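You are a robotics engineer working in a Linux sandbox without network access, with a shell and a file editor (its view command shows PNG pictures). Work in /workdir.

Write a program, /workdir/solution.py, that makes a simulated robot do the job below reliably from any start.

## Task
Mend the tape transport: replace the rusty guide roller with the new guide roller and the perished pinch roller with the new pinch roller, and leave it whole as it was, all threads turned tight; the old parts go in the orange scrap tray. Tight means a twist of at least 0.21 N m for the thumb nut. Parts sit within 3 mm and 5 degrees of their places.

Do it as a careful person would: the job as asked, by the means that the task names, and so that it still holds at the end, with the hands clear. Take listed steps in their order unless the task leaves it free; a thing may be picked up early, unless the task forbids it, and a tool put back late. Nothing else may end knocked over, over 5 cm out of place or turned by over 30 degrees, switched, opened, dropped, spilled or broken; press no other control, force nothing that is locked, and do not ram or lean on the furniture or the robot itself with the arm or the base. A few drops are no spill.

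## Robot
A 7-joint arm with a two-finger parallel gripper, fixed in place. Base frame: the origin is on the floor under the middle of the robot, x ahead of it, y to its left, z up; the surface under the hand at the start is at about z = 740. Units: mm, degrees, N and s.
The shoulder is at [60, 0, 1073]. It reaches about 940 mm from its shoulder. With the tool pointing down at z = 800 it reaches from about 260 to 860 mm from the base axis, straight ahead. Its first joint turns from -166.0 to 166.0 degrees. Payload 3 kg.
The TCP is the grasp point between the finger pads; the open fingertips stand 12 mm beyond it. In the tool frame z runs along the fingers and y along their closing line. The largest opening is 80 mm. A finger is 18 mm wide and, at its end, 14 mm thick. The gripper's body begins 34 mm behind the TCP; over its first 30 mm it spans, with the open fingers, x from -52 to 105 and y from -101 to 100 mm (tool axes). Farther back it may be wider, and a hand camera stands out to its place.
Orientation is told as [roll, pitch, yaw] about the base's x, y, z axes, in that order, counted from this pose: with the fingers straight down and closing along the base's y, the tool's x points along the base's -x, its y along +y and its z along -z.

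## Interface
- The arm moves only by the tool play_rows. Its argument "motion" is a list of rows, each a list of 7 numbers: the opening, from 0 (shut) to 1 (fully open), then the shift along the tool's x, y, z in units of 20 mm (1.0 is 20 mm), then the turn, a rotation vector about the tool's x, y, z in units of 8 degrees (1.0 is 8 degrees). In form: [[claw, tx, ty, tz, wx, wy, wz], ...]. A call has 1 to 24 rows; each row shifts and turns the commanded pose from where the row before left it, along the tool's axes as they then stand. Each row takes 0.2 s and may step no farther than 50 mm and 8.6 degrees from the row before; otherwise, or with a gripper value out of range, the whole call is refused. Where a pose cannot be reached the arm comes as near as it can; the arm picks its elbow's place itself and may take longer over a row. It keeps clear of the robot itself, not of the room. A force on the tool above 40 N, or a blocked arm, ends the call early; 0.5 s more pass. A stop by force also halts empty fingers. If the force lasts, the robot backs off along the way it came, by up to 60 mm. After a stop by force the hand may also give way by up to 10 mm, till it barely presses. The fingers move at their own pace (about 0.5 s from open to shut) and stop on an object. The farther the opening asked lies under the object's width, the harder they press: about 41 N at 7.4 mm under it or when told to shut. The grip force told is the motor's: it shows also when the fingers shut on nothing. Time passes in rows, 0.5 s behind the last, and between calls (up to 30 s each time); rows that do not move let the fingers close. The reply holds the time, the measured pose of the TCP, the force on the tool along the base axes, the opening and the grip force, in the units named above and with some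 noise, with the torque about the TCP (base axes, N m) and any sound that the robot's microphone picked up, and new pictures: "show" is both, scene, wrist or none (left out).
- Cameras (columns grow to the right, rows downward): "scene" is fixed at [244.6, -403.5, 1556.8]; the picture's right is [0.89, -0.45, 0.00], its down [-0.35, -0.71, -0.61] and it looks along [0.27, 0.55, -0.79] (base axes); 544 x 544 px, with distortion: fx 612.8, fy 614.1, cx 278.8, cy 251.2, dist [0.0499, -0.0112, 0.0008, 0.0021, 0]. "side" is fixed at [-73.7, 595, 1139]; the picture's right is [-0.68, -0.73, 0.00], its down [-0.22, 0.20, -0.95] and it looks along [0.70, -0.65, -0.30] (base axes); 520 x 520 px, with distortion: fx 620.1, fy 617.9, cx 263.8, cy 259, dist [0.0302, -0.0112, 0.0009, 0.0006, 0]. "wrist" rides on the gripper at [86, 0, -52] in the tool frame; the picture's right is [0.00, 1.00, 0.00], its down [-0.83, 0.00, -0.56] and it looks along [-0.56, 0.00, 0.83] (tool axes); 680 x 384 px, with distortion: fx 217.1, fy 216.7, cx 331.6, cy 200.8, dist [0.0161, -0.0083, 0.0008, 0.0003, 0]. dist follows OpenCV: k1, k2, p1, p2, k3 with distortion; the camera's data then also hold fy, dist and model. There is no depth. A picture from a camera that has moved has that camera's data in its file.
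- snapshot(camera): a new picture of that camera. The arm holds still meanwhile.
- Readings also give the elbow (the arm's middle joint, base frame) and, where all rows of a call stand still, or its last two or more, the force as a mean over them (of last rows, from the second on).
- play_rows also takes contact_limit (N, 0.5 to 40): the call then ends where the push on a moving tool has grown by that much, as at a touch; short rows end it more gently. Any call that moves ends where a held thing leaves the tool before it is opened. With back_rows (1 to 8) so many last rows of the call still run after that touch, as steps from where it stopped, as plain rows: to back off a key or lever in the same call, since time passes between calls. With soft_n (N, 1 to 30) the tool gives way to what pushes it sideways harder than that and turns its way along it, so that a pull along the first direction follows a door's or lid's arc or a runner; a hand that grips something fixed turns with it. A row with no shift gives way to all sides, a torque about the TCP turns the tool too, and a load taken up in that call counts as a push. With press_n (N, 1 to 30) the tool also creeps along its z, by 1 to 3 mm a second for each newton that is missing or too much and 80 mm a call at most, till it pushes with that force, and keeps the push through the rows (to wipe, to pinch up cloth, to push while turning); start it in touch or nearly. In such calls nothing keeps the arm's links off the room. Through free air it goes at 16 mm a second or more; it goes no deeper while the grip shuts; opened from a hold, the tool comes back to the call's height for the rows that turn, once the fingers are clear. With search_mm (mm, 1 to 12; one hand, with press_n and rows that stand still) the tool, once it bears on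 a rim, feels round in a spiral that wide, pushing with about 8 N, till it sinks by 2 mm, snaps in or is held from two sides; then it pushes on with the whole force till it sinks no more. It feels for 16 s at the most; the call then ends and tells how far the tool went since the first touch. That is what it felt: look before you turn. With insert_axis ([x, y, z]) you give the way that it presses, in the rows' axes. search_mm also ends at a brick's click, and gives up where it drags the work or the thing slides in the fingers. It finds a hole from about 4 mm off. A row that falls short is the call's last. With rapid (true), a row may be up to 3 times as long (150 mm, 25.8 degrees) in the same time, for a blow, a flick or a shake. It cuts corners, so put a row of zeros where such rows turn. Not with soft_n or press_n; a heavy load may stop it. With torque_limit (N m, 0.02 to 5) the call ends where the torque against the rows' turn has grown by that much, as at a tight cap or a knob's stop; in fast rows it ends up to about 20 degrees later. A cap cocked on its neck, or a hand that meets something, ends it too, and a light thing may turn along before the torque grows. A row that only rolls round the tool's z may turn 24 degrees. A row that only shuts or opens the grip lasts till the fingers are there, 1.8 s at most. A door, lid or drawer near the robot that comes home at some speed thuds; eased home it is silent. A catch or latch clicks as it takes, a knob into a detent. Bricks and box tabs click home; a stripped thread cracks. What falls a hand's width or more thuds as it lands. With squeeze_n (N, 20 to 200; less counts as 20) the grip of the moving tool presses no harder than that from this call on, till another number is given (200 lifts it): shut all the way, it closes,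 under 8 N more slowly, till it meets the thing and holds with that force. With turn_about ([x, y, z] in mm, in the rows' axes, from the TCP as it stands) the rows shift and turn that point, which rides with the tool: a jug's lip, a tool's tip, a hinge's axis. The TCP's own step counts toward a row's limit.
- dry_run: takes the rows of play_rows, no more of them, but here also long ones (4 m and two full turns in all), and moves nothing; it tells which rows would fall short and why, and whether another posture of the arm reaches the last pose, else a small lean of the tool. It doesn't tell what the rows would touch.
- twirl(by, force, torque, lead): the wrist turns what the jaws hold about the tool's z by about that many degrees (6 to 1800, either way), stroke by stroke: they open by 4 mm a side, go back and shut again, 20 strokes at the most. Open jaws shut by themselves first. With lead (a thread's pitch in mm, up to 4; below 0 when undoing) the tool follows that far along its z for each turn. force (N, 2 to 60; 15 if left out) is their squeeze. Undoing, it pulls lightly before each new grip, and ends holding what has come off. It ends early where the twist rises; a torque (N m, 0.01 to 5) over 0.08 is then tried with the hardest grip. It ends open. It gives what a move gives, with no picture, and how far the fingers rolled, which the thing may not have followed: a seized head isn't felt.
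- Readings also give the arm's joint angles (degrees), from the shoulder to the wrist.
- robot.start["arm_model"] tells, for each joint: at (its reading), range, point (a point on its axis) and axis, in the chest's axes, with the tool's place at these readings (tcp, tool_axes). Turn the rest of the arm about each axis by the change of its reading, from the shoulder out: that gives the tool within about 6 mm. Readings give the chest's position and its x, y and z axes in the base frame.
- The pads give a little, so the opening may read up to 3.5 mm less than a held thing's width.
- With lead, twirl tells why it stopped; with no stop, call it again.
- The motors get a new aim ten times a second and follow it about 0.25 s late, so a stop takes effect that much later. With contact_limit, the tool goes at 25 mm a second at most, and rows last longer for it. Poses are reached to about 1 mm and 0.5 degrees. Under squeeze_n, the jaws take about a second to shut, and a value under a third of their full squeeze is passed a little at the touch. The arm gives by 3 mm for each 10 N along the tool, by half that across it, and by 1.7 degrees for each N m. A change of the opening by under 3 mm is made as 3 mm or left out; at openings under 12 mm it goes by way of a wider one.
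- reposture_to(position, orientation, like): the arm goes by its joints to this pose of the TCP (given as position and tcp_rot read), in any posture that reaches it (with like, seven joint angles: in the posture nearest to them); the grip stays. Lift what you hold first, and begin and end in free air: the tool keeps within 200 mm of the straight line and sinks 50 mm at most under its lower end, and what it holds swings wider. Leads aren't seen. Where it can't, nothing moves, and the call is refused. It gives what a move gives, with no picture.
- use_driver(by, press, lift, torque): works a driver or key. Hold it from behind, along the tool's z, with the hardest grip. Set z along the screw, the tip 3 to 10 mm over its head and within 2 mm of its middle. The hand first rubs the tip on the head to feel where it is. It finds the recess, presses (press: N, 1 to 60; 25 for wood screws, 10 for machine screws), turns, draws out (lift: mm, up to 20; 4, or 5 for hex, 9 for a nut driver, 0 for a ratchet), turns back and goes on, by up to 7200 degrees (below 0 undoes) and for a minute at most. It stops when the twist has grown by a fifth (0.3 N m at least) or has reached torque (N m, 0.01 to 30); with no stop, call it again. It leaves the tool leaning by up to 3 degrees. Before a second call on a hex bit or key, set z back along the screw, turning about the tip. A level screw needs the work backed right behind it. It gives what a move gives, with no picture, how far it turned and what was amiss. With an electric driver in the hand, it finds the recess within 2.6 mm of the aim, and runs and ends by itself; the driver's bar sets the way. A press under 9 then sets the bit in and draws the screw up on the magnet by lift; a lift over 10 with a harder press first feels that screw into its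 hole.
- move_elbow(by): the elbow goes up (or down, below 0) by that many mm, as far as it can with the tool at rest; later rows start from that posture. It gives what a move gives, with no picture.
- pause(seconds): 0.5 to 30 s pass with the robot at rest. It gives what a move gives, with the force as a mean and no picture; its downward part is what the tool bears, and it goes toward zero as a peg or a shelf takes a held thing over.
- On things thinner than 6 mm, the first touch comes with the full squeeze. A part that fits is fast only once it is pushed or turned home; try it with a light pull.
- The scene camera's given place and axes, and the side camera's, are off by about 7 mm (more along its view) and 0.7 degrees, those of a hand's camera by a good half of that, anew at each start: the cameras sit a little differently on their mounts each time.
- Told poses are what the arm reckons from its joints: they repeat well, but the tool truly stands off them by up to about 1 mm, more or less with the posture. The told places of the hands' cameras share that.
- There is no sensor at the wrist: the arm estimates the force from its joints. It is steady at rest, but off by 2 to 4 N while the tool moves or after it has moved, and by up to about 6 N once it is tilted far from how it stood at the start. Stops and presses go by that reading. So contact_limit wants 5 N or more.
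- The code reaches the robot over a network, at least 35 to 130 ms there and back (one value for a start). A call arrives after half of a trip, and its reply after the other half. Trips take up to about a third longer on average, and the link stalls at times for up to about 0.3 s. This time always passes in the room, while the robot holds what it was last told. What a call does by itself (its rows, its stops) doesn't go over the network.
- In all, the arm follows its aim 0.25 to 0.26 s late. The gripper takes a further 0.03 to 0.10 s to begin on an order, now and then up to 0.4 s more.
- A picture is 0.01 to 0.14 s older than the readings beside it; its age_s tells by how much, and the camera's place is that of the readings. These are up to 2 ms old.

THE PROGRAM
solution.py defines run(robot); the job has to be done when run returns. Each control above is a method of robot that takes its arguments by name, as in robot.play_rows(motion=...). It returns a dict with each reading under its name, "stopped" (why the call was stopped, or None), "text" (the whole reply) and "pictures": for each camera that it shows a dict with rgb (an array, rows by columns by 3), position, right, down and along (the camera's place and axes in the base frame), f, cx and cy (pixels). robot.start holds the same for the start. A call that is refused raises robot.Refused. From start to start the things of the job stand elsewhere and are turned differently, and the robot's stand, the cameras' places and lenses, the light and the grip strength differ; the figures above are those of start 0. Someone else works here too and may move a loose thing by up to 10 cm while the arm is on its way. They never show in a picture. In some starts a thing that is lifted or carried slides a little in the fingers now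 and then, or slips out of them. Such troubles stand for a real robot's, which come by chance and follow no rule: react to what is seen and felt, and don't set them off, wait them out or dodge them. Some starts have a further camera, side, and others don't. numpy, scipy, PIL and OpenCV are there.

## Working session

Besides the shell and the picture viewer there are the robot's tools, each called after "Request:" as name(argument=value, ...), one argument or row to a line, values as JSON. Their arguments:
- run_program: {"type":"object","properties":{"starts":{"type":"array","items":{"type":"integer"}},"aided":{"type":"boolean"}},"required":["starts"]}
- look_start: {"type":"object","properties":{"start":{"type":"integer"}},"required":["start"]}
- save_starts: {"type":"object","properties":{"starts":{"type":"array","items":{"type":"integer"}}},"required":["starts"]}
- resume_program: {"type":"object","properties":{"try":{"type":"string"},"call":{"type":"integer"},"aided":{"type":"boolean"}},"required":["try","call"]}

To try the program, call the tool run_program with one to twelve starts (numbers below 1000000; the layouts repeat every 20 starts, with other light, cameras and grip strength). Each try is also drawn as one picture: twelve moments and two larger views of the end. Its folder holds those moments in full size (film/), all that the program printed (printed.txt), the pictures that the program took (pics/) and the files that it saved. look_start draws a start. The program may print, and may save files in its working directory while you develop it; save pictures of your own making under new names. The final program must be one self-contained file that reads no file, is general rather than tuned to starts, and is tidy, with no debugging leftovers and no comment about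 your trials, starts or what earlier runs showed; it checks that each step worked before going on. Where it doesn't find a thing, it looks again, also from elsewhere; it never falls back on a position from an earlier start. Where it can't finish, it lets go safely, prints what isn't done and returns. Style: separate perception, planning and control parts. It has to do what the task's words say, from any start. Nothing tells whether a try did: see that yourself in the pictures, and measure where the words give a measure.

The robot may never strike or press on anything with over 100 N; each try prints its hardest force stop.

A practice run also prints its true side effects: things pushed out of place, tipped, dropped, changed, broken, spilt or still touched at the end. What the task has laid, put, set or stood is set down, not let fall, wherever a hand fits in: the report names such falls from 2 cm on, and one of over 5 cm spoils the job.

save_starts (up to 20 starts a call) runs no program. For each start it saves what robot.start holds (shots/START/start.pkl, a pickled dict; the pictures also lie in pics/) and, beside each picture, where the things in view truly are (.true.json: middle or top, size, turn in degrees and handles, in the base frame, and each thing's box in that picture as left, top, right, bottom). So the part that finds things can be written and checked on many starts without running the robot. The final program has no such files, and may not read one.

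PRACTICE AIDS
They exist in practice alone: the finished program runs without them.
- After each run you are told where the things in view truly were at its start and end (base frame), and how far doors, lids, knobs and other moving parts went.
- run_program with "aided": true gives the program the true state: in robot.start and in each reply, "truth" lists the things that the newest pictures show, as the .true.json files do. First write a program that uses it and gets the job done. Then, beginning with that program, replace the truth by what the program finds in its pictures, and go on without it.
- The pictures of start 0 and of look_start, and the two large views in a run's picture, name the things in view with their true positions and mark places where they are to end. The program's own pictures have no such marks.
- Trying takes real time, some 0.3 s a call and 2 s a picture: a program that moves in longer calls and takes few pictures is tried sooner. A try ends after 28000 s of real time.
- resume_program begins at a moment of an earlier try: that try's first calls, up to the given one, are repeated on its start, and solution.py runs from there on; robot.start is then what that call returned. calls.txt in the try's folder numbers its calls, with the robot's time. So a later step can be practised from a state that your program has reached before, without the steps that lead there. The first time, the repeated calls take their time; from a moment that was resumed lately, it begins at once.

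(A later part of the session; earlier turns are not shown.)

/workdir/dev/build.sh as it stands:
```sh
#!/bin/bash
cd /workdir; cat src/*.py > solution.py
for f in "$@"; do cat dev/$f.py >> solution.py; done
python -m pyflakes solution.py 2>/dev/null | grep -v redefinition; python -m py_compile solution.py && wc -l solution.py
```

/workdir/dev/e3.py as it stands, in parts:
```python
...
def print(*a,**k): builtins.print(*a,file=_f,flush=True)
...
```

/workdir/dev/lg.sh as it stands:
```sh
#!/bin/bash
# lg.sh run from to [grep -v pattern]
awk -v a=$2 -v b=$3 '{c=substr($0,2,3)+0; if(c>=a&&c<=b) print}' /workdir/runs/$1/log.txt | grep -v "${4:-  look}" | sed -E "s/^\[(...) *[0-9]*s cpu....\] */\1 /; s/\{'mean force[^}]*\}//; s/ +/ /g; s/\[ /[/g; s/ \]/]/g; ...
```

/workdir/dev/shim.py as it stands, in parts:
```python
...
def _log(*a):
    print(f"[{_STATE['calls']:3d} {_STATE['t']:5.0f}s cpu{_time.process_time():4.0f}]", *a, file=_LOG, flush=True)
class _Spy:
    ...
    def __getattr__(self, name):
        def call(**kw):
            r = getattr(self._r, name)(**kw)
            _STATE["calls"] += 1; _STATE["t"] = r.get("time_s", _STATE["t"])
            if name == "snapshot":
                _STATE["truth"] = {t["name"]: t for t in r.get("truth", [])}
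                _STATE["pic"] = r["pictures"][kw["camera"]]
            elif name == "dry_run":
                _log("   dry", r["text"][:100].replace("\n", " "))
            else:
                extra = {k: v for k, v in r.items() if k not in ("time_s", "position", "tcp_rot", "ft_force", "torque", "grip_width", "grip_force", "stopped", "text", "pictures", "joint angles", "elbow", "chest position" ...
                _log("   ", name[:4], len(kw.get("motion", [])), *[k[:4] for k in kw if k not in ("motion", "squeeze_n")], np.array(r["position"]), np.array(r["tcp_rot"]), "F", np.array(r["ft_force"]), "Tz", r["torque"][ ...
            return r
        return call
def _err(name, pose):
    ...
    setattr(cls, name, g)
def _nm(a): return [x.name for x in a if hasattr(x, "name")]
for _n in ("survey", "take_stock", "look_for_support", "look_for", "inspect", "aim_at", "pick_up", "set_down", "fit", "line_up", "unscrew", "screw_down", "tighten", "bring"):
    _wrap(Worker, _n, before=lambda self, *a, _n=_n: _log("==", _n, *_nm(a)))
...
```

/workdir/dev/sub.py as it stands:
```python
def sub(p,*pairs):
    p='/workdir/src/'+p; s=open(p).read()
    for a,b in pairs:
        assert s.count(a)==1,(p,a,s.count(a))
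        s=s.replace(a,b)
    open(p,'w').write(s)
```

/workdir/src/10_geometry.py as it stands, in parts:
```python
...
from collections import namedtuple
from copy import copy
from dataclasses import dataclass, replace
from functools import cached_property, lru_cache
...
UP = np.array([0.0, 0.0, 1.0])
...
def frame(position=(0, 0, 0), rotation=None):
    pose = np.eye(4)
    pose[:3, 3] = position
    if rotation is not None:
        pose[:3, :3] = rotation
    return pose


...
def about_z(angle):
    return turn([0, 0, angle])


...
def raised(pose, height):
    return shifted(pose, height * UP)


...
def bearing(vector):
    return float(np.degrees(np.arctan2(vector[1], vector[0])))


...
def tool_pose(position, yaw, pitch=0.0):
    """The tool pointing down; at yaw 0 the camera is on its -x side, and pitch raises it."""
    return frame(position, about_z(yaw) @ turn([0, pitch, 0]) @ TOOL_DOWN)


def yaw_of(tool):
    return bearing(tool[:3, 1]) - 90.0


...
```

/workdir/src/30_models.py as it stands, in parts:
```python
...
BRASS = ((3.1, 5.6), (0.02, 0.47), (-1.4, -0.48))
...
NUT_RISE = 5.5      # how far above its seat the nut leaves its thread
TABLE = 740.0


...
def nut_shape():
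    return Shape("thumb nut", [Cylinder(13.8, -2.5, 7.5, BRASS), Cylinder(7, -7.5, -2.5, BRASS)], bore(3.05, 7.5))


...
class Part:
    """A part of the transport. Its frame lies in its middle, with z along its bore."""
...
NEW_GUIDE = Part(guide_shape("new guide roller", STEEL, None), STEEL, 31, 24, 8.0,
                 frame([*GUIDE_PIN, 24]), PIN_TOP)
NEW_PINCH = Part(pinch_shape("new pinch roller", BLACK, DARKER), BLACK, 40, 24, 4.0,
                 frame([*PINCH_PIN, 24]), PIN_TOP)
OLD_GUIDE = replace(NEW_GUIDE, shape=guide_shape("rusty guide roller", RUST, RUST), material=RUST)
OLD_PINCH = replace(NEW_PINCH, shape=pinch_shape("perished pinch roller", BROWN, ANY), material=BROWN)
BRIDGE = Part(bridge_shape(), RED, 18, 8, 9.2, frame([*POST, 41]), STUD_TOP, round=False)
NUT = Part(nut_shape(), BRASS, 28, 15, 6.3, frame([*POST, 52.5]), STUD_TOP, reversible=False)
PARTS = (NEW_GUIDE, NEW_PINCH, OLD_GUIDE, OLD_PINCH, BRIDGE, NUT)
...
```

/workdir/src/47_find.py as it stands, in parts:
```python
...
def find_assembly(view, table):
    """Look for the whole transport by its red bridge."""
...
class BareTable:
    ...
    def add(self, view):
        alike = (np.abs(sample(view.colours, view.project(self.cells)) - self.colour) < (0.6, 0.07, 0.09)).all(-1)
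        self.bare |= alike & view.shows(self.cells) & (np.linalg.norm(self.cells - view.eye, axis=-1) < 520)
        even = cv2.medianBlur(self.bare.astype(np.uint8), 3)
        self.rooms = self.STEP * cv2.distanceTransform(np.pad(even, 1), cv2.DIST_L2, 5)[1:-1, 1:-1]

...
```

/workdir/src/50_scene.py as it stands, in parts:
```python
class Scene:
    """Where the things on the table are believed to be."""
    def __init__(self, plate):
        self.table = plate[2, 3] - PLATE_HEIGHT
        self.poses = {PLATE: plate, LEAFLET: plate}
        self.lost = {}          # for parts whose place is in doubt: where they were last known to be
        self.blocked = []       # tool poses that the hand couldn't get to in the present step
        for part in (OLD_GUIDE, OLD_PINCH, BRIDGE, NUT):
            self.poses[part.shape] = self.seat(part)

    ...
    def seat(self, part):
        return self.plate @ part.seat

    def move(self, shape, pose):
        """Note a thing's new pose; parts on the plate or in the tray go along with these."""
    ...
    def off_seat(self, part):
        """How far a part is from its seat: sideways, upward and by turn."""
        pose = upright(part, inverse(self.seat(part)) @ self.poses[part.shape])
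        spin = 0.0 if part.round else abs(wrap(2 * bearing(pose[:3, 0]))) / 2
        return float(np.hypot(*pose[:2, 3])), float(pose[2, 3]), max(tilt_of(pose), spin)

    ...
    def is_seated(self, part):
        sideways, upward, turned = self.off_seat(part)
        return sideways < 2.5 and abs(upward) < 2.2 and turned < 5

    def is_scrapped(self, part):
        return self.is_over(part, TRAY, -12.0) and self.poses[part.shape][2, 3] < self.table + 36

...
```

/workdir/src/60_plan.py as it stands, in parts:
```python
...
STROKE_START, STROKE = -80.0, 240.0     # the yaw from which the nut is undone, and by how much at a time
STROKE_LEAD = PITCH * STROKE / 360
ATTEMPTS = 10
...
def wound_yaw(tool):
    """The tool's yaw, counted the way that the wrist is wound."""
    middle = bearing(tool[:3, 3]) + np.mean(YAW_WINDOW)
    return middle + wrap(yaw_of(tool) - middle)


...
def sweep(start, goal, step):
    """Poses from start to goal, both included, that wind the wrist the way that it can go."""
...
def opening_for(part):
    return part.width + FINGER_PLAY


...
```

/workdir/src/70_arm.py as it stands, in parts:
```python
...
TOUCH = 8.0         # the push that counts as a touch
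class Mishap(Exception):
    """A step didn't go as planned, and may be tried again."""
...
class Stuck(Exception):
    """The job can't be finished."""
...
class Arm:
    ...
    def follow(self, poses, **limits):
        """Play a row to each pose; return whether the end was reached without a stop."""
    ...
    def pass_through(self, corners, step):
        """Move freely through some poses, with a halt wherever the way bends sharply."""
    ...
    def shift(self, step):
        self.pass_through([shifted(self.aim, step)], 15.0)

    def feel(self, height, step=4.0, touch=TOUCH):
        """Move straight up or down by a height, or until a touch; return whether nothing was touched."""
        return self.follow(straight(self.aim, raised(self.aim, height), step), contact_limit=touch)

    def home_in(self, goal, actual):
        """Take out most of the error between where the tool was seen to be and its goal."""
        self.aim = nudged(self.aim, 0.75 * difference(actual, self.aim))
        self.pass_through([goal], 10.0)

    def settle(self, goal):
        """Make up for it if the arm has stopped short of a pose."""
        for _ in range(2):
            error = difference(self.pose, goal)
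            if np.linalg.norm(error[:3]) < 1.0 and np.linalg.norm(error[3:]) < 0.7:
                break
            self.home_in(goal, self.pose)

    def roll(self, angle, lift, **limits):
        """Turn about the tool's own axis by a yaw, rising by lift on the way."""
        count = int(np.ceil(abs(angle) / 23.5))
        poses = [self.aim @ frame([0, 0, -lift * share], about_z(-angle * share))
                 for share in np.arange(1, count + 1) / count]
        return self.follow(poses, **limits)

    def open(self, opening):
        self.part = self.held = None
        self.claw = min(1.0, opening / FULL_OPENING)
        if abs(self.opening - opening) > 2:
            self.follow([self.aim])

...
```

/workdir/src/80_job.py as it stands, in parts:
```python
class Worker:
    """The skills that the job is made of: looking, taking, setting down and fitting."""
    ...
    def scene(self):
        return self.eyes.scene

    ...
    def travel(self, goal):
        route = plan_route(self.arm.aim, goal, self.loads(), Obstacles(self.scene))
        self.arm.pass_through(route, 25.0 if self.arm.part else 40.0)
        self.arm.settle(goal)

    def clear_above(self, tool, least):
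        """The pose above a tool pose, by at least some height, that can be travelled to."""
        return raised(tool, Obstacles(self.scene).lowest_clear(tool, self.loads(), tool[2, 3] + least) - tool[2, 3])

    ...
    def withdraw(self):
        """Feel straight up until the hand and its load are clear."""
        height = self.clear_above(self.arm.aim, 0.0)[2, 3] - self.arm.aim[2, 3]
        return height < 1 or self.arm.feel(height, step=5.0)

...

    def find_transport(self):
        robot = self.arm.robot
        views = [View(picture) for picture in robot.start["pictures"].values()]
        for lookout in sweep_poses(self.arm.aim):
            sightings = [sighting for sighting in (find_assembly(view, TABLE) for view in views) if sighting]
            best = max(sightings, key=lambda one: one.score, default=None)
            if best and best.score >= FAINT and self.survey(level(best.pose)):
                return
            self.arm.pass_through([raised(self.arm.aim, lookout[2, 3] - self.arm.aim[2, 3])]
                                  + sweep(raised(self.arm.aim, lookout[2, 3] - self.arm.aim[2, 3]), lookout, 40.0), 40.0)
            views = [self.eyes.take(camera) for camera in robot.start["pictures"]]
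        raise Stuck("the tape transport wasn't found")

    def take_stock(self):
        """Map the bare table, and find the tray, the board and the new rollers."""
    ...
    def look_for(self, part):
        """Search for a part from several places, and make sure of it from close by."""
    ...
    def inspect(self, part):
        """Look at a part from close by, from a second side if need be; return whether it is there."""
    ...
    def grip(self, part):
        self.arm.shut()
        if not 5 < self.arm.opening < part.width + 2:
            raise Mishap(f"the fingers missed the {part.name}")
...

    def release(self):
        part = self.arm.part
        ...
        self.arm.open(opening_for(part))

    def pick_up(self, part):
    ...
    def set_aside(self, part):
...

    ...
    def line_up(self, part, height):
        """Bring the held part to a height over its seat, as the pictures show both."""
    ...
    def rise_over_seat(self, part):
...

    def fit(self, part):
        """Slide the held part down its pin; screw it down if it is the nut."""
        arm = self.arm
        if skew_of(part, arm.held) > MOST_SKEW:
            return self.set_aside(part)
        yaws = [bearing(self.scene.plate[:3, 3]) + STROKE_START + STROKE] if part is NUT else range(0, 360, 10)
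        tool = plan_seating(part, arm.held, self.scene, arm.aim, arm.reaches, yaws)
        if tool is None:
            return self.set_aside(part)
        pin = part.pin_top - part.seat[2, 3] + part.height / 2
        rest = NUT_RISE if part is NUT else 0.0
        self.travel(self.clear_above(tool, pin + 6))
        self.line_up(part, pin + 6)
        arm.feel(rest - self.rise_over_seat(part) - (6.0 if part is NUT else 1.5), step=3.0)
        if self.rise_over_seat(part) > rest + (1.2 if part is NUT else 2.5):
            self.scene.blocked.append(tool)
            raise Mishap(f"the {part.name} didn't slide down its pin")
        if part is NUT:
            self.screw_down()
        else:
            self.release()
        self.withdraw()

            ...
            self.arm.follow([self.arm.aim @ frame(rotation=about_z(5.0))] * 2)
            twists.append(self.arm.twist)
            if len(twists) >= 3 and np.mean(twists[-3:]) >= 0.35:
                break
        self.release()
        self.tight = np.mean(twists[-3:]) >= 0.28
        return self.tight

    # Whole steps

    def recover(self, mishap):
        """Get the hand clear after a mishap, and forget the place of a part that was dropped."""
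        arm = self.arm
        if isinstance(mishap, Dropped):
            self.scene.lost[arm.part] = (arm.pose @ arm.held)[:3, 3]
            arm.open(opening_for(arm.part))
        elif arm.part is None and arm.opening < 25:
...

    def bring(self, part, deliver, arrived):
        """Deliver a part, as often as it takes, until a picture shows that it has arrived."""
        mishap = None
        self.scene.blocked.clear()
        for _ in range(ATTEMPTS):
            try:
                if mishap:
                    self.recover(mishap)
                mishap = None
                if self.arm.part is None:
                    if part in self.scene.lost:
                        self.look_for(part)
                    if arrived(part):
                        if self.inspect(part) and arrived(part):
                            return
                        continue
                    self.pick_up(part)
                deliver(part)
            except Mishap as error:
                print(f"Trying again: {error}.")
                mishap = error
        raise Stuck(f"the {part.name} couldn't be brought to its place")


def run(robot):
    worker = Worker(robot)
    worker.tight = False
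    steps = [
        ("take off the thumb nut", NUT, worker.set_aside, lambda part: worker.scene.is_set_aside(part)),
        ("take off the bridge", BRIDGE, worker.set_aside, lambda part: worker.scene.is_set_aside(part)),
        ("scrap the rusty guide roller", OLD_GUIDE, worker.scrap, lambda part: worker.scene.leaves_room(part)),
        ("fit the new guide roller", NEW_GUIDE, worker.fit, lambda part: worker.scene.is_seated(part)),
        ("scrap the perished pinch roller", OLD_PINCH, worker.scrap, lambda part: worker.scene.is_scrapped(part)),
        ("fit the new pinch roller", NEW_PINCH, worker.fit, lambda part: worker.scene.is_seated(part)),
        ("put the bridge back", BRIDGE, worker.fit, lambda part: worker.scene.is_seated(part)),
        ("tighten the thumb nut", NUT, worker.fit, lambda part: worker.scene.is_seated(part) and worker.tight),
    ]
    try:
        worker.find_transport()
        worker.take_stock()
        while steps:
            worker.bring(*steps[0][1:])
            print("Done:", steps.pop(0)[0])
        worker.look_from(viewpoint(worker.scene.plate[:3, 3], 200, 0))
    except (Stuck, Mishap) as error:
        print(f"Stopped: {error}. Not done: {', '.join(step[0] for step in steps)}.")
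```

```bash
cd /workdir/dev; cat > /tmp/e1.py <<'EOF'
from sub import sub
sub('30_models.py', ('NUT = Part(nut_shape(), BRASS, 28, 15, 6.3,', 'NUT = Part(nut_shape(), BRASS, 28, 15, 8.5,'))
sub('50_scene.py',
 ('''        for part in (OLD_GUIDE, OLD_PINCH, BRIDGE, NUT):
            self.poses''', '''        self.tightened = False  # whether the nut was felt to be tight since it was put back
        for part in (OLD_GUIDE, OLD_PINCH, BRIDGE, NUT):
            self.poses'''),
 ('''    def is_scrapped(self, part):''', '''    def is_tight(self, part):
        return self.tightened and self.is_seated(part)

    def is_scrapped(self, part):'''))
sub('70_arm.py',
 ('''    def home_in(self, goal, actual):''', '''    def feel_round(self):
        """Press down lightly, feeling round for the hole while the load bears on a rim."""
        self.follow([self.aim] * 2, press_n=TOUCH, search_mm=2.5)
        self.aim = self.pose

    def home_in(self, goal, actual):'''))
s = open('../src/80_job.py').read()
a = s.index('        pin = part.pin_top - part.seat'); b = s.index('    # Whole steps')
s = s[:a] + '''        clearance = part.pin_top - part.seat[2, 3] + part.height / 2 + 6
        self.travel(self.clear_above(tool, clearance))
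        self.line_up(part, clearance)
        if not self.slide_on(part):
            self.scene.blocked.append(tool)
            raise Mishap(f"the {part.name} didn't slide down its pin")
        if part is NUT:
            self.screw_down()
        else:
            self.release()
        self.withdraw()

    def slide_on(self, part):
        """Lower the lined-up part over its pin; return whether it went as far as it can."""
        rest, play, beyond = (NUT_RISE, 1.3, 6.0) if part is NUT else (0.0, 2.5, 1.5)
        self.arm.feel(rest - beyond - self.rise_over_seat(part), step=3.0)
        if self.rise_over_seat(part) > rest + play:
            self.arm.feel_round()
        return self.rise_over_seat(part) <= rest + play

    # The thumb nut

    def grip_nut(self, yaw, rise):
        """Turn the open hand round the nut to a yaw, counted from its bearing, and grip it.

        The nut's rise over its seat follows from the turns better than from the hand's readings.
        """
        nut = raised(self.scene.poses[NUT.shape], np.clip(rise, 0, NUT_RISE) - self.scene.off_seat(NUT)[1])
        self.scene.move(NUT.shape, nut)
        angle = bearing(nut[:3, 3]) + yaw - wound_yaw(self.arm.aim)
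        if abs(angle) > 3 and not self.arm.roll(angle, 0.0, torque_limit=0.45):
            raise Mishap("the hand was stopped while turning round the nut")
        self.arm.settle(tool_pose(nut[:3, 3] + NUT.grip_height * UP, yaw_of(self.arm.aim)))
        self.grip(NUT)

    def unscrew(self):
        """Undo the nut stroke by stroke; end holding it."""
        self.scene.tightened = False
        start = np.clip(self.scene.off_seat(NUT)[1] - 1.0, 0, NUT_RISE)
        for rise in np.arange(start, NUT_RISE + 1.2, STROKE_LEAD):
            if self.arm.part:
                self.release()
            self.grip_nut(STROKE_START, rise)
            if not self.arm.roll(STROKE, STROKE_LEAD):
                self.release()
                raise Mishap("the nut didn't turn")

    def screw_down(self):
        """Run the held nut down its thread until it bears, then tighten it."""
        for rise in np.arange(NUT_RISE, -3.0, -STROKE_LEAD):
            if not self.arm.part:
                self.grip_nut(STROKE_START + STROKE, rise + STROKE_LEAD)
            free = self.arm.roll(-STROKE, -STROKE_LEAD, torque_limit=0.3)
            self.release()
            if not free and self.tighten(rise):
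                self.scene.tightened = True
                return
        raise Mishap("the nut doesn't draw tight")

    def tighten(self, rise):
        """Turn the nut on in small steps; return whether the twist rose well beyond tight."""
        self.grip_nut(STROKE_START + STROKE / 2, rise)
        twists, peaks = [0.0], []
        while len(peaks) < 18 and max(peaks[:-2], default=0.0) < 1.6 * TIGHT:
            self.arm.follow([self.arm.aim @ frame(rotation=about_z(5.0))] * 2)
            twists.append(self.arm.twist)
            peaks.append(np.mean(twists[-2:]))
        self.release()
        return max(peaks) >= 1.35 * TIGHT

''' + s[b:]
a = s.index('def run(robot):')
s = s[:a] + '''Step = namedtuple("Step", "words part deliver arrived")
STEPS = (
    Step("take off the thumb nut", NUT, Worker.set_aside, Scene.is_set_aside),
    Step("take off the bridge", BRIDGE, Worker.set_aside, Scene.is_set_aside),
    Step("scrap the rusty guide roller", OLD_GUIDE, Worker.scrap, Scene.leaves_room),
    Step("fit the new guide roller", NEW_GUIDE, Worker.fit, Scene.is_seated),
    Step("scrap the perished pinch roller", OLD_PINCH, Worker.scrap, Scene.is_scrapped),
    Step("fit the new pinch roller", NEW_PINCH, Worker.fit, Scene.is_seated),
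    Step("put the bridge back", BRIDGE, Worker.fit, Scene.is_seated),
    Step("screw the thumb nut tight", NUT, Worker.fit, Scene.is_tight),
    Step("make sure that the rusty guide roller is in the tray", OLD_GUIDE, Worker.scrap, Scene.is_scrapped),
    Step("make sure that the perished pinch roller is in the tray", OLD_PINCH, Worker.scrap, Scene.is_scrapped),
)


def run(robot):
    worker, waiting = Worker(robot), list(STEPS)
    try:
        worker.find_transport()
        worker.take_stock()
        while waiting:
            worker.carry_out(waiting[0])
            waiting.pop(0)
        print("The tape transport is mended.")
    except (Stuck, Mishap, robot.Refused) as error:
        print(f"Stopped: {error}. Not done: {'; '.join(step.words for step in waiting)}.")
    worker.stand_clear()
'''
a = s.index('    def bring(self, part, deliver, arrived):'); b = s.index('Step = namedtuple')
s = s[:a] + '''    def carry_out(self, step):
        """Deliver a step's part, as often as it takes, until a picture shows that it has arrived."""
        part, mishap = step.part, None
        self.scene.blocked.clear()
        for _ in range(ATTEMPTS):
            try:
                if mishap:
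                    self.recover(mishap)
                mishap = None
                if self.arm.part is None:
                    if part in self.scene.lost:
                        self.look_for(part)
                    if step.arrived(self.scene, part):
                        if self.inspect(part) and step.arrived(self.scene, part):
                            return
                        continue
                    self.pick_up(part)
                step.deliver(self, part)
            except Mishap as error:
                print(f"Trying again: {error}.")
                mishap = error
        raise Stuck(f"the {part.name} couldn't be brought to its place")

    def stand_clear(self):
        """Put down whatever is still held, and lift the open hand clear of everything."""
        arm = self.arm
        with suppress(Stuck, Mishap, arm.robot.Refused):
            if arm.part:
                self.withdraw()
                self.set_aside(arm.part)
        with suppress(Mishap, arm.robot.Refused):
            if arm.part:
                arm.feel(-120.0)
        with suppress(arm.robot.Refused):
            arm.open(max(arm.opening, opening_for(arm.part) if arm.part else 0))
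            arm.feel(max(TABLE + 220 - arm.aim[2, 3], 10.0), step=5.0)


''' + s[b:]
open('../src/80_job.py','w').write(s)
sub('10_geometry.py', ('from copy import copy\n', 'from contextlib import suppress\nfrom copy import copy\n'))
sub('30_models.py', ('TABLE = 740.0\n', 'TIGHT = 0.21        # the twist in N m from which it counts as tight\nTABLE = 740.0\n'))
t = open('shim.py').read()
t = t.replace('"bring")', '"carry_out", "stand_clear")').replace('def _nm(a): return [x.name for x in a if hasattr(x, "name")]', 'def _nm(a): return [x.name if hasattr(x, "name") else x.words for x in a if hasattr(x, "name") or hasattr(x, "words")]')
t = t.replace('''str(extra)[:200] if extra else "")''', '''str(extra)[:200] if extra else "")
                if "press_n" in kw: _log("   TEXT", r["text"].split("time_s")[0][:400].replace("\\n", " "))''')
open('shim.py','w').write(t)
open('offset.py','w').write('''
_done = set()
_slide = Worker.slide_on
def _off(self, part):
    if part not in _done:
        _done.add(part)
        self.arm.shift(np.array([1.3, 1.3, 0.0]))
    return _slide(self, part)
Worker.slide_on = _off
''')
EOF
python /tmp/e1.py && ./build.sh shim offset
```

```text
Traceback (most recent call last):
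  File "/tmp/e1.py", line 1, in <module>
    from sub import sub
ModuleNotFoundError: No module named 'sub'
```

```bash
cd /workdir/dev; PYTHONPATH=. python /tmp/e1.py && ./build.sh shim offset
```

```text
2048 solution.py
```

Request:
run_program(
  starts=[8,4],
  aided=true,
)

```text
start 8: the program ran to its end; ended at 557 s after 304 calls; force stops 0; side effects: none; picture: runs/019_start8/film.png
truly, at the start (base frame, mm): guide roller middle [237.0, 741.0, 761.0], turned -45.0 degrees; pinch roller middle [252.0, 675.0, 761.0], turned -179.0 degrees; roller bridge middle [390.0, 531.0, 803.0], turned -45.0 degrees; thumb nut middle [390.0, 531.0, 814.0], turned -45.0 degrees; rusty guide roller middle [357.0, 564.0, 786.0], turned -45.0 degrees; perished pinch roller middle [422.0, 499.0, 786.0], turned -45.0 degrees; orange scrap tray top [617.0, 365.0, 744.0], turned -42.0 degrees; tape transport plate middle [414.0, 555.0, 777.0], turned -45.0 degrees; roller board middle [254.0, 710.0, 750.0], turned -45.0 degrees; scrap tray middle [617.0, 365.0, 755.0], turned -42.0 degrees
truly, at the end (base frame, mm): guide roller middle [357.0, 561.0, 786.0], turned -54.0 degrees; pinch roller middle [421.0, 497.0, 786.0], turned 151.0 degrees; roller bridge middle [390.0, 529.0, 803.0], turned -45.0 degrees; thumb nut middle [389.0, 529.0, 814.0], turned 137.0 degrees; rusty guide roller middle [590.0, 390.0, 756.0], turned -50.0 degrees; perished pinch roller middle [625.0, 358.0, 756.0], turned -44.0 degrees; orange scrap tray top [617.0, 366.0, 744.0], turned -42.0 degrees; scrap tray middle [617.0, 366.0, 755.0], turned -42.0 degrees; red patch lead middle [823.0, 349.0, 743.0]; blue patch lead middle [872.0, 300.0, 743.0]; red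 patch plug middle [890.0, 445.0, 747.0], turned -45.0 degrees; tape transport plate middle [413.0, 553.0, 777.0], turned -45.0 degrees; red patch plug middle [919.0, 416.0, 747.0], turned -45.0 degrees; blue patch plug middle [940.0, 395.0, 747.0], turned -45.0 degrees; blue patch plug middle [968.0, 367.0, 747.0], turned -45.0 degrees; tape transport leaflet middle [611.0, 753.0, 873.0], turned -45.0 degrees
The tape transport is mended.
calls 304 time 556.5 cpu 97

start 4: the program ran to its end; ended at 592 s after 330 calls; force stops 0; side effects: none; picture: runs/019_start4/film.png
truly, at the start (base frame, mm): guide roller middle [199.0, 542.0, 758.0], turned -95.0 degrees; pinch roller middle [163.0, 664.0, 756.0], turned -145.0 degrees; roller bridge middle [354.0, 425.0, 803.0], turned -45.0 degrees; thumb nut middle [354.0, 425.0, 814.0], turned -45.0 degrees; rusty guide roller middle [322.0, 457.0, 786.0], turned -45.0 degrees; perished pinch roller middle [387.0, 392.0, 786.0], turned -45.0 degrees; orange scrap tray top [539.0, 286.0, 744.0], turned -68.0 degrees; roller board middle [216.0, 607.0, 750.0], turned -41.0 degrees; tape transport plate middle [378.0, 449.0, 777.0], turned -45.0 degrees
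truly, at the end (base frame, mm): guide roller middle [322.0, 456.0, 786.0], turned -147.0 degrees; pinch roller middle [387.0, 391.0, 786.0], turned -133.0 degrees; roller bridge middle [354.0, 423.0, 803.0], turned -45.0 degrees; thumb nut middle [354.0, 424.0, 814.0], turned 142.0 degrees; rusty guide roller middle [559.0, 264.0, 756.0], turned -76.0 degrees; perished pinch roller middle [531.0, 303.0, 756.0], turned 105.0 degrees; orange scrap tray top [539.0, 286.0, 744.0], turned -68.0 degrees; scrap tray middle [539.0, 286.0, 755.0], turned -68.0 degrees; tape transport plate middle [378.0, 448.0, 777.0], turned -45.0 degrees; red patch lead middle [788.0, 243.0, 743.0]; pole board middle [666.0, 253.0, 653.0], turned -45.0 degrees; tape transport leaflet middle [576.0, 647.0, 873.0], turned -45.0 degrees; red patch plug middle [855.0, 339.0, 747.0], turned -45.0 degrees; blue patch lead middle [837.0, 194.0, 743.0]; red patch plug middle [883.0, 310.0, 747.0], turned -45.0 degrees; blue patch plug middle [904.0, 289.0, 747.0], turned -45.0 degrees
Trying again: the rusty guide roller left the fingers.
Trying again: the roller bridge left the fingers.
The tape transport is mended.
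calls 330 time 592.0 cpu 72
```

```bash
cd /workdir; for s in 8 4; do echo START $s; grep -B2 -A2 "TEXT" runs/019_start$s/log.txt | sed -E "s/^\[(...) *[0-9]*s cpu....\] */\1 /; s/\{'mean force[^}]*\}//; s/ +/ /g" | cut -c1-420; grep -h " rise" runs/019_start$s/log.txt | sed -E 's/.*rise//' | tr '\n' ';'; echo; done; grep -n "RECOVER" runs/019_start4/log.txt
```

```text
START 8
145 rise new guide roller 33.6
146 play 2 pres sear [355.5 563.1 794. ] [ 0. 0.3 179.9] F [-2.2 -0.4 1.2] Tz 0.05 w 29.4 STOP stopped in row 2: it sank and bears again, or is held from two sides; {'mean force': [-1.73, -0.42, 5.64], 'the tool went since the first touch': [-1.9, -1.9, -33.6], 'stopped in row 2': 'it sank and bears again, or is held from two sides; the commanded pose is now the 
146 TEXT 
146 rise new guide roller 0.0
147 play 1 [355.6 563.1 794. ] [ 0. 0.3 179.9] F [-2.2 -0.3 1.3] Tz 0.05 w 40.6 
--
193 rise new pinch roller 33.4
194 play 2 pres sear [420.1 497.9 791.3] [ 0.1 0. -170.1] F [-0.6 -0.8 2. ] Tz 0.09 w 39.0 STOP stopped in row 2: it sank and bears again, or is held from two sides; {'mean force': [-1.14, -0.57, 6.22], 'the tool went since the first touch': [-3.7, -0.2, -33.5], 'stopped in row 2': 'it sank and bears again, or is held from two sides; the commanded pose is now the 
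194 TEXT 
194 rise new pinch roller -0.0
195 play 1 [420. 497.9 791.3] [ 0.1 0. -170.1] F [-0.6 -0.7 1.8] Tz 0.08 w 50.2 
--
213 rise roller bridge 15.6
214 play 2 pres sear [388.9 531.2 812.1] [ -0.1 -0.1 135.5] F [-1.3 -0.8 1.2] Tz 0.12 w 17.6 STOP stopped in row 2: it sank and bears again, or is held from two sides; {'mean force': [-2.16, -0.78, 6.6], 'the tool went since the first touch': [-1.2, -1.2, -15.9], 'stopped in row 2': 'it sank and bears again, or is held from two sides; the commanded pose is now the m
214 TEXT 
214 rise roller bridge -0.4
215 play 1 [388.9 531.2 812. ] [ -0.1 -0.1 135.5] F [-1.2 -0.5 0.9] Tz 0.12 w 27.5 
--
235 rise thumb nut 7.5
236 play 2 pres sear [389.4 531.1 828.8] [ 0.2 0. -146. ] F [-1.2 1.5 3.7] Tz 0.11 w 26.6 STOP stopped in row 2: it sank and bears again, or is held from two sides; {'mean force': [-1.26, 0.19, 10.06], 'the tool went since the first touch': [-1.0, -1.0, -2.0], 'stopped in row 2': 'it sank and bears again, or is held from two sides; the commanded pose is now the m
236 TEXT 
236 rise thumb nut 5.4
236 == screw_down
 new guide roller 39.8; new guide roller 33.6; new guide roller 0.0; new pinch roller 40.0; new pinch roller 33.4; new pinch roller -0.0; roller bridge 21.7; roller bridge 15.6; roller bridge -0.4; thumb nut 14.5; thumb nut 7.5; thumb nut 5.4;
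START 4
139 rise new guide roller 33.3
140 play 2 pres sear [320.9 457. 795.1] [ -0.4 0.2 -179.8] F [2.4 0. 0. ] Tz 0.06 w 29.6 STOP stopped in row 2: it sank and bears again, or is held from two sides; {'mean force': [1.49, -3.19, 4.49], 'the tool went since the first touch': [-0.3, -0.7, 0.0], 'stopped in row 2': 'it sank and bears again, or is held from two sides; the commanded pose is now the mea
140 TEXT 
140 rise new guide roller 1.2
141 play 1 [320.9 457. 795.1] [ -0.4 0.2 -179.8] F [ 2.5 -0.2 -0.2] Tz 0.06 w 40.6 
--
188 rise new pinch roller 34.0
189 play 2 pres sear [385.5 392.1 790.9] [ 0. 0. 150.] F [2.2 1.4 2.5] Tz 0.1 w 38.9 STOP stopped in row 2: it sank and bears again, or is held from two sides; {'mean force': [1.35, -0.42, 5.3], 'the tool went since the first touch': [-2.0, -1.1, -33.5], 'stopped in row 2': 'it sank and bears again, or is held from two sides; the commanded pose is now the me
189 TEXT 
189 rise new pinch roller 0.5
190 play 1 [385.5 392.1 790.8] [ 0.1 0. 150. ] F [2.2 1.3 1.9] Tz 0.1 w 49.9 
--
223 rise roller bridge 14.7
224 play 2 pres sear [353.8 424.3 812.1] [ -0.4 -0.1 134.9] F [ 1.8 1.3 -0.7] Tz -0.16 w 17.4 STOP stopped in row 2: it sank and bears again, or is held from two sides; {'mean force': [-0.21, 0.29, 5.32], 'the tool went since the first touch': [-0.1, -1.4, 0.0], 'stopped in row 2': 'it sank and bears again, or is held from two sides; the commanded pose is now the mea
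224 TEXT 
224 rise roller bridge -0.2
225 play 1 [353.8 424.3 812. ] [ -0.4 -0.1 134.9] F [ 1.8 0.6 -0.9] Tz -0.17 w 27.5 
--
243 rise thumb nut 8.0
244 play 2 pres sear [354.3 425. 828.1] [ 0. 0.5 -149.6] F [ 1.5 1.7 -0.8] Tz 0.09 w 27.0 STOP stopped in row 2: it sank and bears again, or is held from two sides; {'mean force': [1.5, 0.31, 5.89], 'the tool went since the first touch': [-1.6, -0.4, -2.0], 'stopped in row 2': 'it sank and bears again, or is held from two sides; the commanded pose is now the meas
244 TEXT 
244 rise thumb nut 5.9
244 == screw_down
 new guide roller 39.6; new guide roller 33.3; new guide roller 1.2; new pinch roller 40.1; new pinch roller 34.0; new pinch roller 0.5; roller bridge 21.9; roller bridge 14.7; roller bridge -0.2; thumb nut 13.7; thumb nut 8.0; thumb nut 5.9;
148:[109   223s cpu  40] == RECOVER the rusty guide roller left the fingers
313:[201   385s cpu  62] == RECOVER the roller bridge left the fingers
```

```bash
cd /workdir; dev/lg.sh 019_start4 103 126 | cut -c1-190; echo ....; dev/lg.sh 019_start4 196 216 | cut -c1-190
```

```text
103 play 8 cont [321.1 457.9 793.3] [0.3 0.1 139.8] F [2.7 1.6 0.2] Tz 0.03 w 40.6 
104 play 1 [321.1 457.9 793.8] [0.3 0.1 139.8] F [1.6 1.6 -0.5] Tz 0.11 w 29.6 
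105 play 10 cont [321.1 457.6 841.3] [0.3 0.1 139.7] F [1.5 0.7 -4.6] Tz 0.03 w 29.6 
106 held rusty guide roller 0.71 [0.8 -0.1 7.2] skew 0.2 moved [0.6 -0.1 -0.3 0.1 0. 0.] err [-0.9 0.1 1.1] tt 0 yaw -45.0
106 == set_down rusty guide roller scrap tray
107 play 19 [551.4 252. 801.2] [0.1 0.1 119.9] F [0.8 0.8 -1.1] Tz -0.1 w 29.6 
108 held rusty guide roller 0.64 [0.9 -0. 7.1] skew 0.2 moved [0.4 0. -0.3 -0. -0.1 -0.] err [-0.8 0.1 1.] tt 0 yaw -65.0
108 see scrap tray 0.71 [538.1 285.8 740.] tilt 0 yaw 111.8 err [-0.9 -0.2 -4.] tt None yaw -68.0 
109 play 3 [548.7 258.5 792.9] [0. 0.1 119.9] F [1.3 -0.5 -0.1] Tz 0.1 w 0.0 STOP stopped in row 3: the held thing left the tool; the commanded pose is {'stopped in row 3': 'the held thing l
109 == RECOVER the rusty guide roller left the fingers
110 play 1 [548.7 258.4 792.9] [0. 0.1 119.9] F [1.4 -0.5 -0.1] Tz 0.1 w 40.6 
110 == look_for rusty guide roller
111 play 16 [548.8 258.6 889.5] [0. 0.2 25.] F [2. -1. -3.9] Tz 0.01 w 40.6 
112 see scrap tray 0.75 [538.2 285.9 740.3] tilt 0 yaw 111.9 err [-0.8 -0.1 -3.7] tt None yaw -68.0 
112 see rusty guide roller 0.72 [558.4 264.1 756.1] tilt 1 yaw 0.1 err [-0.6 0.1 0.1] tt 0 yaw -76.0 
112 == inspect rusty guide roller
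113 play 1 [548.7 258.5 889.3] [0. 0.2 25.1] F [2. -1. -3.8] Tz 0.01 w 79.5 
114 play 6 [557.7 265.2 820.9] [0. 0.2 25.1] F [0.8 0.8 -0.5] Tz -0.05 w 79.5 
115 play 1 [558.2 264.2 820.6] [0. -0.3 25.6] F [1.1 2.2 -0.8] Tz 0.09 w 79.5 
116 see scrap tray 0.80 [538.2 286. 740.] tilt 0 yaw 111.9 err [-0.8 -0. -4.] tt None yaw -68.0 
116 see rusty guide roller 0.75 [558.8 264.4 756.] tilt 0 yaw 0.2 err [-0.2 0.4 0.] tt 0 yaw -76.0 
116 == inspect rusty guide roller
117 play 3 [558.8 264.6 820.6] [0. -0.2 25.6] F [1.1 1.3 -0.3] Tz 0.05 w 79.5 
118 see scrap tray 0.75 [538. 285.7 740.2] tilt 0 yaw 111.9 err [-1. -0.3 -3.8] tt None yaw -68.0 
118 see rusty guide roller 0.68 [558.7 264.2 756.] tilt 0 yaw 0.2 err [-0.3 0.2 0.] tt 0 yaw -76.0 
118 == carry_out fit the new guide roller
118 == look_for new guide roller
118 == inspect new guide roller
119 play 24 [198. 541.4 822.9] [-0.2 0. 69.8] F [0.3 -1. -2.] Tz 0.05 w 79.5 
120 play 1 [198. 541.2 822.9] [-0.1 -0.1 69.8] F [0.4 -0.7 -1.8] Tz 0.14 w 79.5 
121 play 1 [198.8 541.5 822.6] [-0.1 -0.1 70.3] F [0.6 -1.4 -2.3] Tz -0.02 w 79.5 
122 see roller board 0.60 [215.7 606.9 739.5] tilt 0 yaw 138.8 err [-0.3 -0.1 -10.5] tt 0 yaw -41.0 
122 see new guide roller 0.88 [198.6 544.4 757.7] tilt 32 yaw -40.3 err [-0.4 2.4 -0.3] tt 27 yaw -95.0 
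122 == pick_up new guide roller
122 == aim_at new guide roller
123 dry every row is in reach
124 play 24 [196.9 540.2 825.1] [0.2 31.2 -123.1] F [2.8 -0.4 -1.7] Tz 0.07 w 79.5 
125 play 2 [196.9 540.3 824.9] [0.2 32.7 -116.1] F [-0.4 -1. -1.] Tz -0.01 w 79.5 
126 see roller board 0.78 [215.1 605.8 739.2] tilt 0 yaw 138.7 err [-0.9 -1.2 -10.8] tt 0 yaw -41.0 
126 see new guide roller 0.69 [198.6 541.5 758.5] tilt 28 yaw -44.2 err [-0.4 -0.5 0.5] tt 27 yaw -95.0 
....
196 see roller bridge 0.47 [239.1 353.7 744.] tilt 0 yaw -44.7 err [-0.9 -0.3 0.] tt 0 yaw -45.0 
197 play 1 [239.3 354.2 813.] [0.1 0. 135.3] F [2.9 0.4 -2.3] Tz -0.02 w 27.8 
198 play 4 [239.3 353.9 785.5] [0.1 0. 135.3] F [2. 0.6 1.] Tz -0.08 w 27.8 
199 play 9 cont [239.4 353.7 753.3] [0.1 0. 135.3] F [1.5 1. 0.] Tz -0.07 w 27.8 
200 play 1 [239.3 353.7 753.2] [0.1 0. 135.3] F [1.4 0.8 -0.4] Tz -0.07 w 17.4 
201 play 7 cont [239.4 353.9 778.1] [0. 0. 135.3] F [1.6 1.1 -1.9] Tz -0.01 w 0.0 STOP stopped in row 6: the held thing left the tool; the commanded pose is {'stopped in row 6': 'the held th
201 == RECOVER the roller bridge left the fingers
202 play 1 [239.4 353.9 778.] [0. 0. 135.3] F [1.5 1.4 -1.9] Tz -0.02 w 28.1 
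203 play 2 cont [239.6 353.4 785.5] [0.1 0. 135.2] F [2.1 1.4 -3.6] Tz -0.09 w 28.1 
203 == look_for roller bridge
204 play 14 [239.2 354. 890.8] [0. 0.1 55.9] F [-0.4 1.9 -4.4] Tz -0.2 w 28.1 
205 see roller bridge 0.72 [240.6 355.8 743.2] tilt 26 yaw 136.1 err [0.6 0.8 -0.8] tt 0 yaw -44.0 
205 == inspect roller bridge
206 play 1 [239.2 354.1 890.7] [0. 0.1 56.] F [-0.3 1.9 -4.4] Tz -0.19 w 79.8 
207 play 7 [240.3 355.6 807.9] [0. 0.2 56.] F [0.1 -0.3 -0.3] Tz -0.16 w 79.8 
208 see roller bridge 0.85 [239.7 354.8 744.] tilt 0 yaw 136.1 err [-0.3 -0.2 0.] tt 0 yaw -44.0 
208 == pick_up roller bridge
208 == aim_at roller bridge
209 play 14 [239.4 354.4 812.8] [-0.1 0.3 136.2] F [0.2 0.5 -0.6] Tz -0.06 w 79.8 
210 see roller bridge 0.80 [239.3 355. 744.] tilt 0 yaw 136.1 err [-0.7 0. 0.] tt 0 yaw -44.0 
211 play 1 [239.4 354.4 812.8] [-0.1 0.3 136.1] F [0.3 0.5 -0.6] Tz -0.05 w 27.8 
212 play 4 [239.3 354.6 785.5] [-0.1 0.3 136.1] F [-0.3 0.9 -1.2] Tz 0.05 w 27.8 
213 play 9 cont [238.8 354. 753.5] [-0.1 0.3 136.1] F [1.9 1.5 0.3] Tz 0.02 w 27.8 
214 play 1 [238.7 354. 753.5] [-0.1 0.3 136.1] F [1.9 1.5 0.2] Tz 0.04 w 17.4 
215 play 7 cont [238.9 354.1 787.5] [-0.1 0.3 136.1] F [3.5 0.8 -2.4] Tz -0.02 w 17.4 
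216 held roller bridge 0.68 [0.1 -0. 9.2] skew 0.5 moved [0.5 -0. -0.3 -0.2 -0.1 0.] err [-0.6 0.3 0.4] tt 0 yaw -44.0
```

```bash
cd /workdir/dev; cat > /tmp/e2.py <<'EOF'
from sub import sub
sub('80_job.py',
('''    def find_transport(self):
        robot = self.arm.robot
''', '''    def find_transport(self):
        """Find the transport in the first pictures, or else in new ones from other places."""
        robot = self.arm.robot
'''),
('''            sightings = [sighting for sighting in (find_assembly(view, TABLE) for view in views) if sighting]
''', '''            sightings = filter(None, (find_assembly(view, TABLE) for view in views))
'''),
('''            self.arm.pass_through([raised(self.arm.aim, lookout[2, 3] - self.arm.aim[2, 3])]
                                  + sweep(raised(self.arm.aim, lookout[2, 3] - self.arm.aim[2, 3]), lookout, 40.0), 40.0)
''', '''            risen = raised(self.arm.aim, lookout[2, 3] - self.arm.aim[2, 3])
            self.arm.pass_through(sweep(risen, lookout, 40.0), 40.0)
'''),
('(NUT_RISE, 1.3, 6.0)', '(NUT_RISE, 1.5, 6.0)'),
('''        if self.rise_over_seat(part) > rest + play:
            self.arm.feel_round()''', '''        if self.rise_over_seat(part) > rest + 0.6 * play:
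            self.arm.feel_round()'''))
t = open('shim.py').read()
t = t.replace('''
                if "press_n" in kw: _log("   TEXT", r["text"].split("time_s")[0][:400].replace("\\n", " "))''', '')
t = t.replace('"stops so far")', '"stops so far", "mean force") and not k.startswith("stopped in")')
open('shim.py','w').write(t)
EOF
PYTHONPATH=. python /tmp/e2.py && ./build.sh shim
```

```text
2039 solution.py
```

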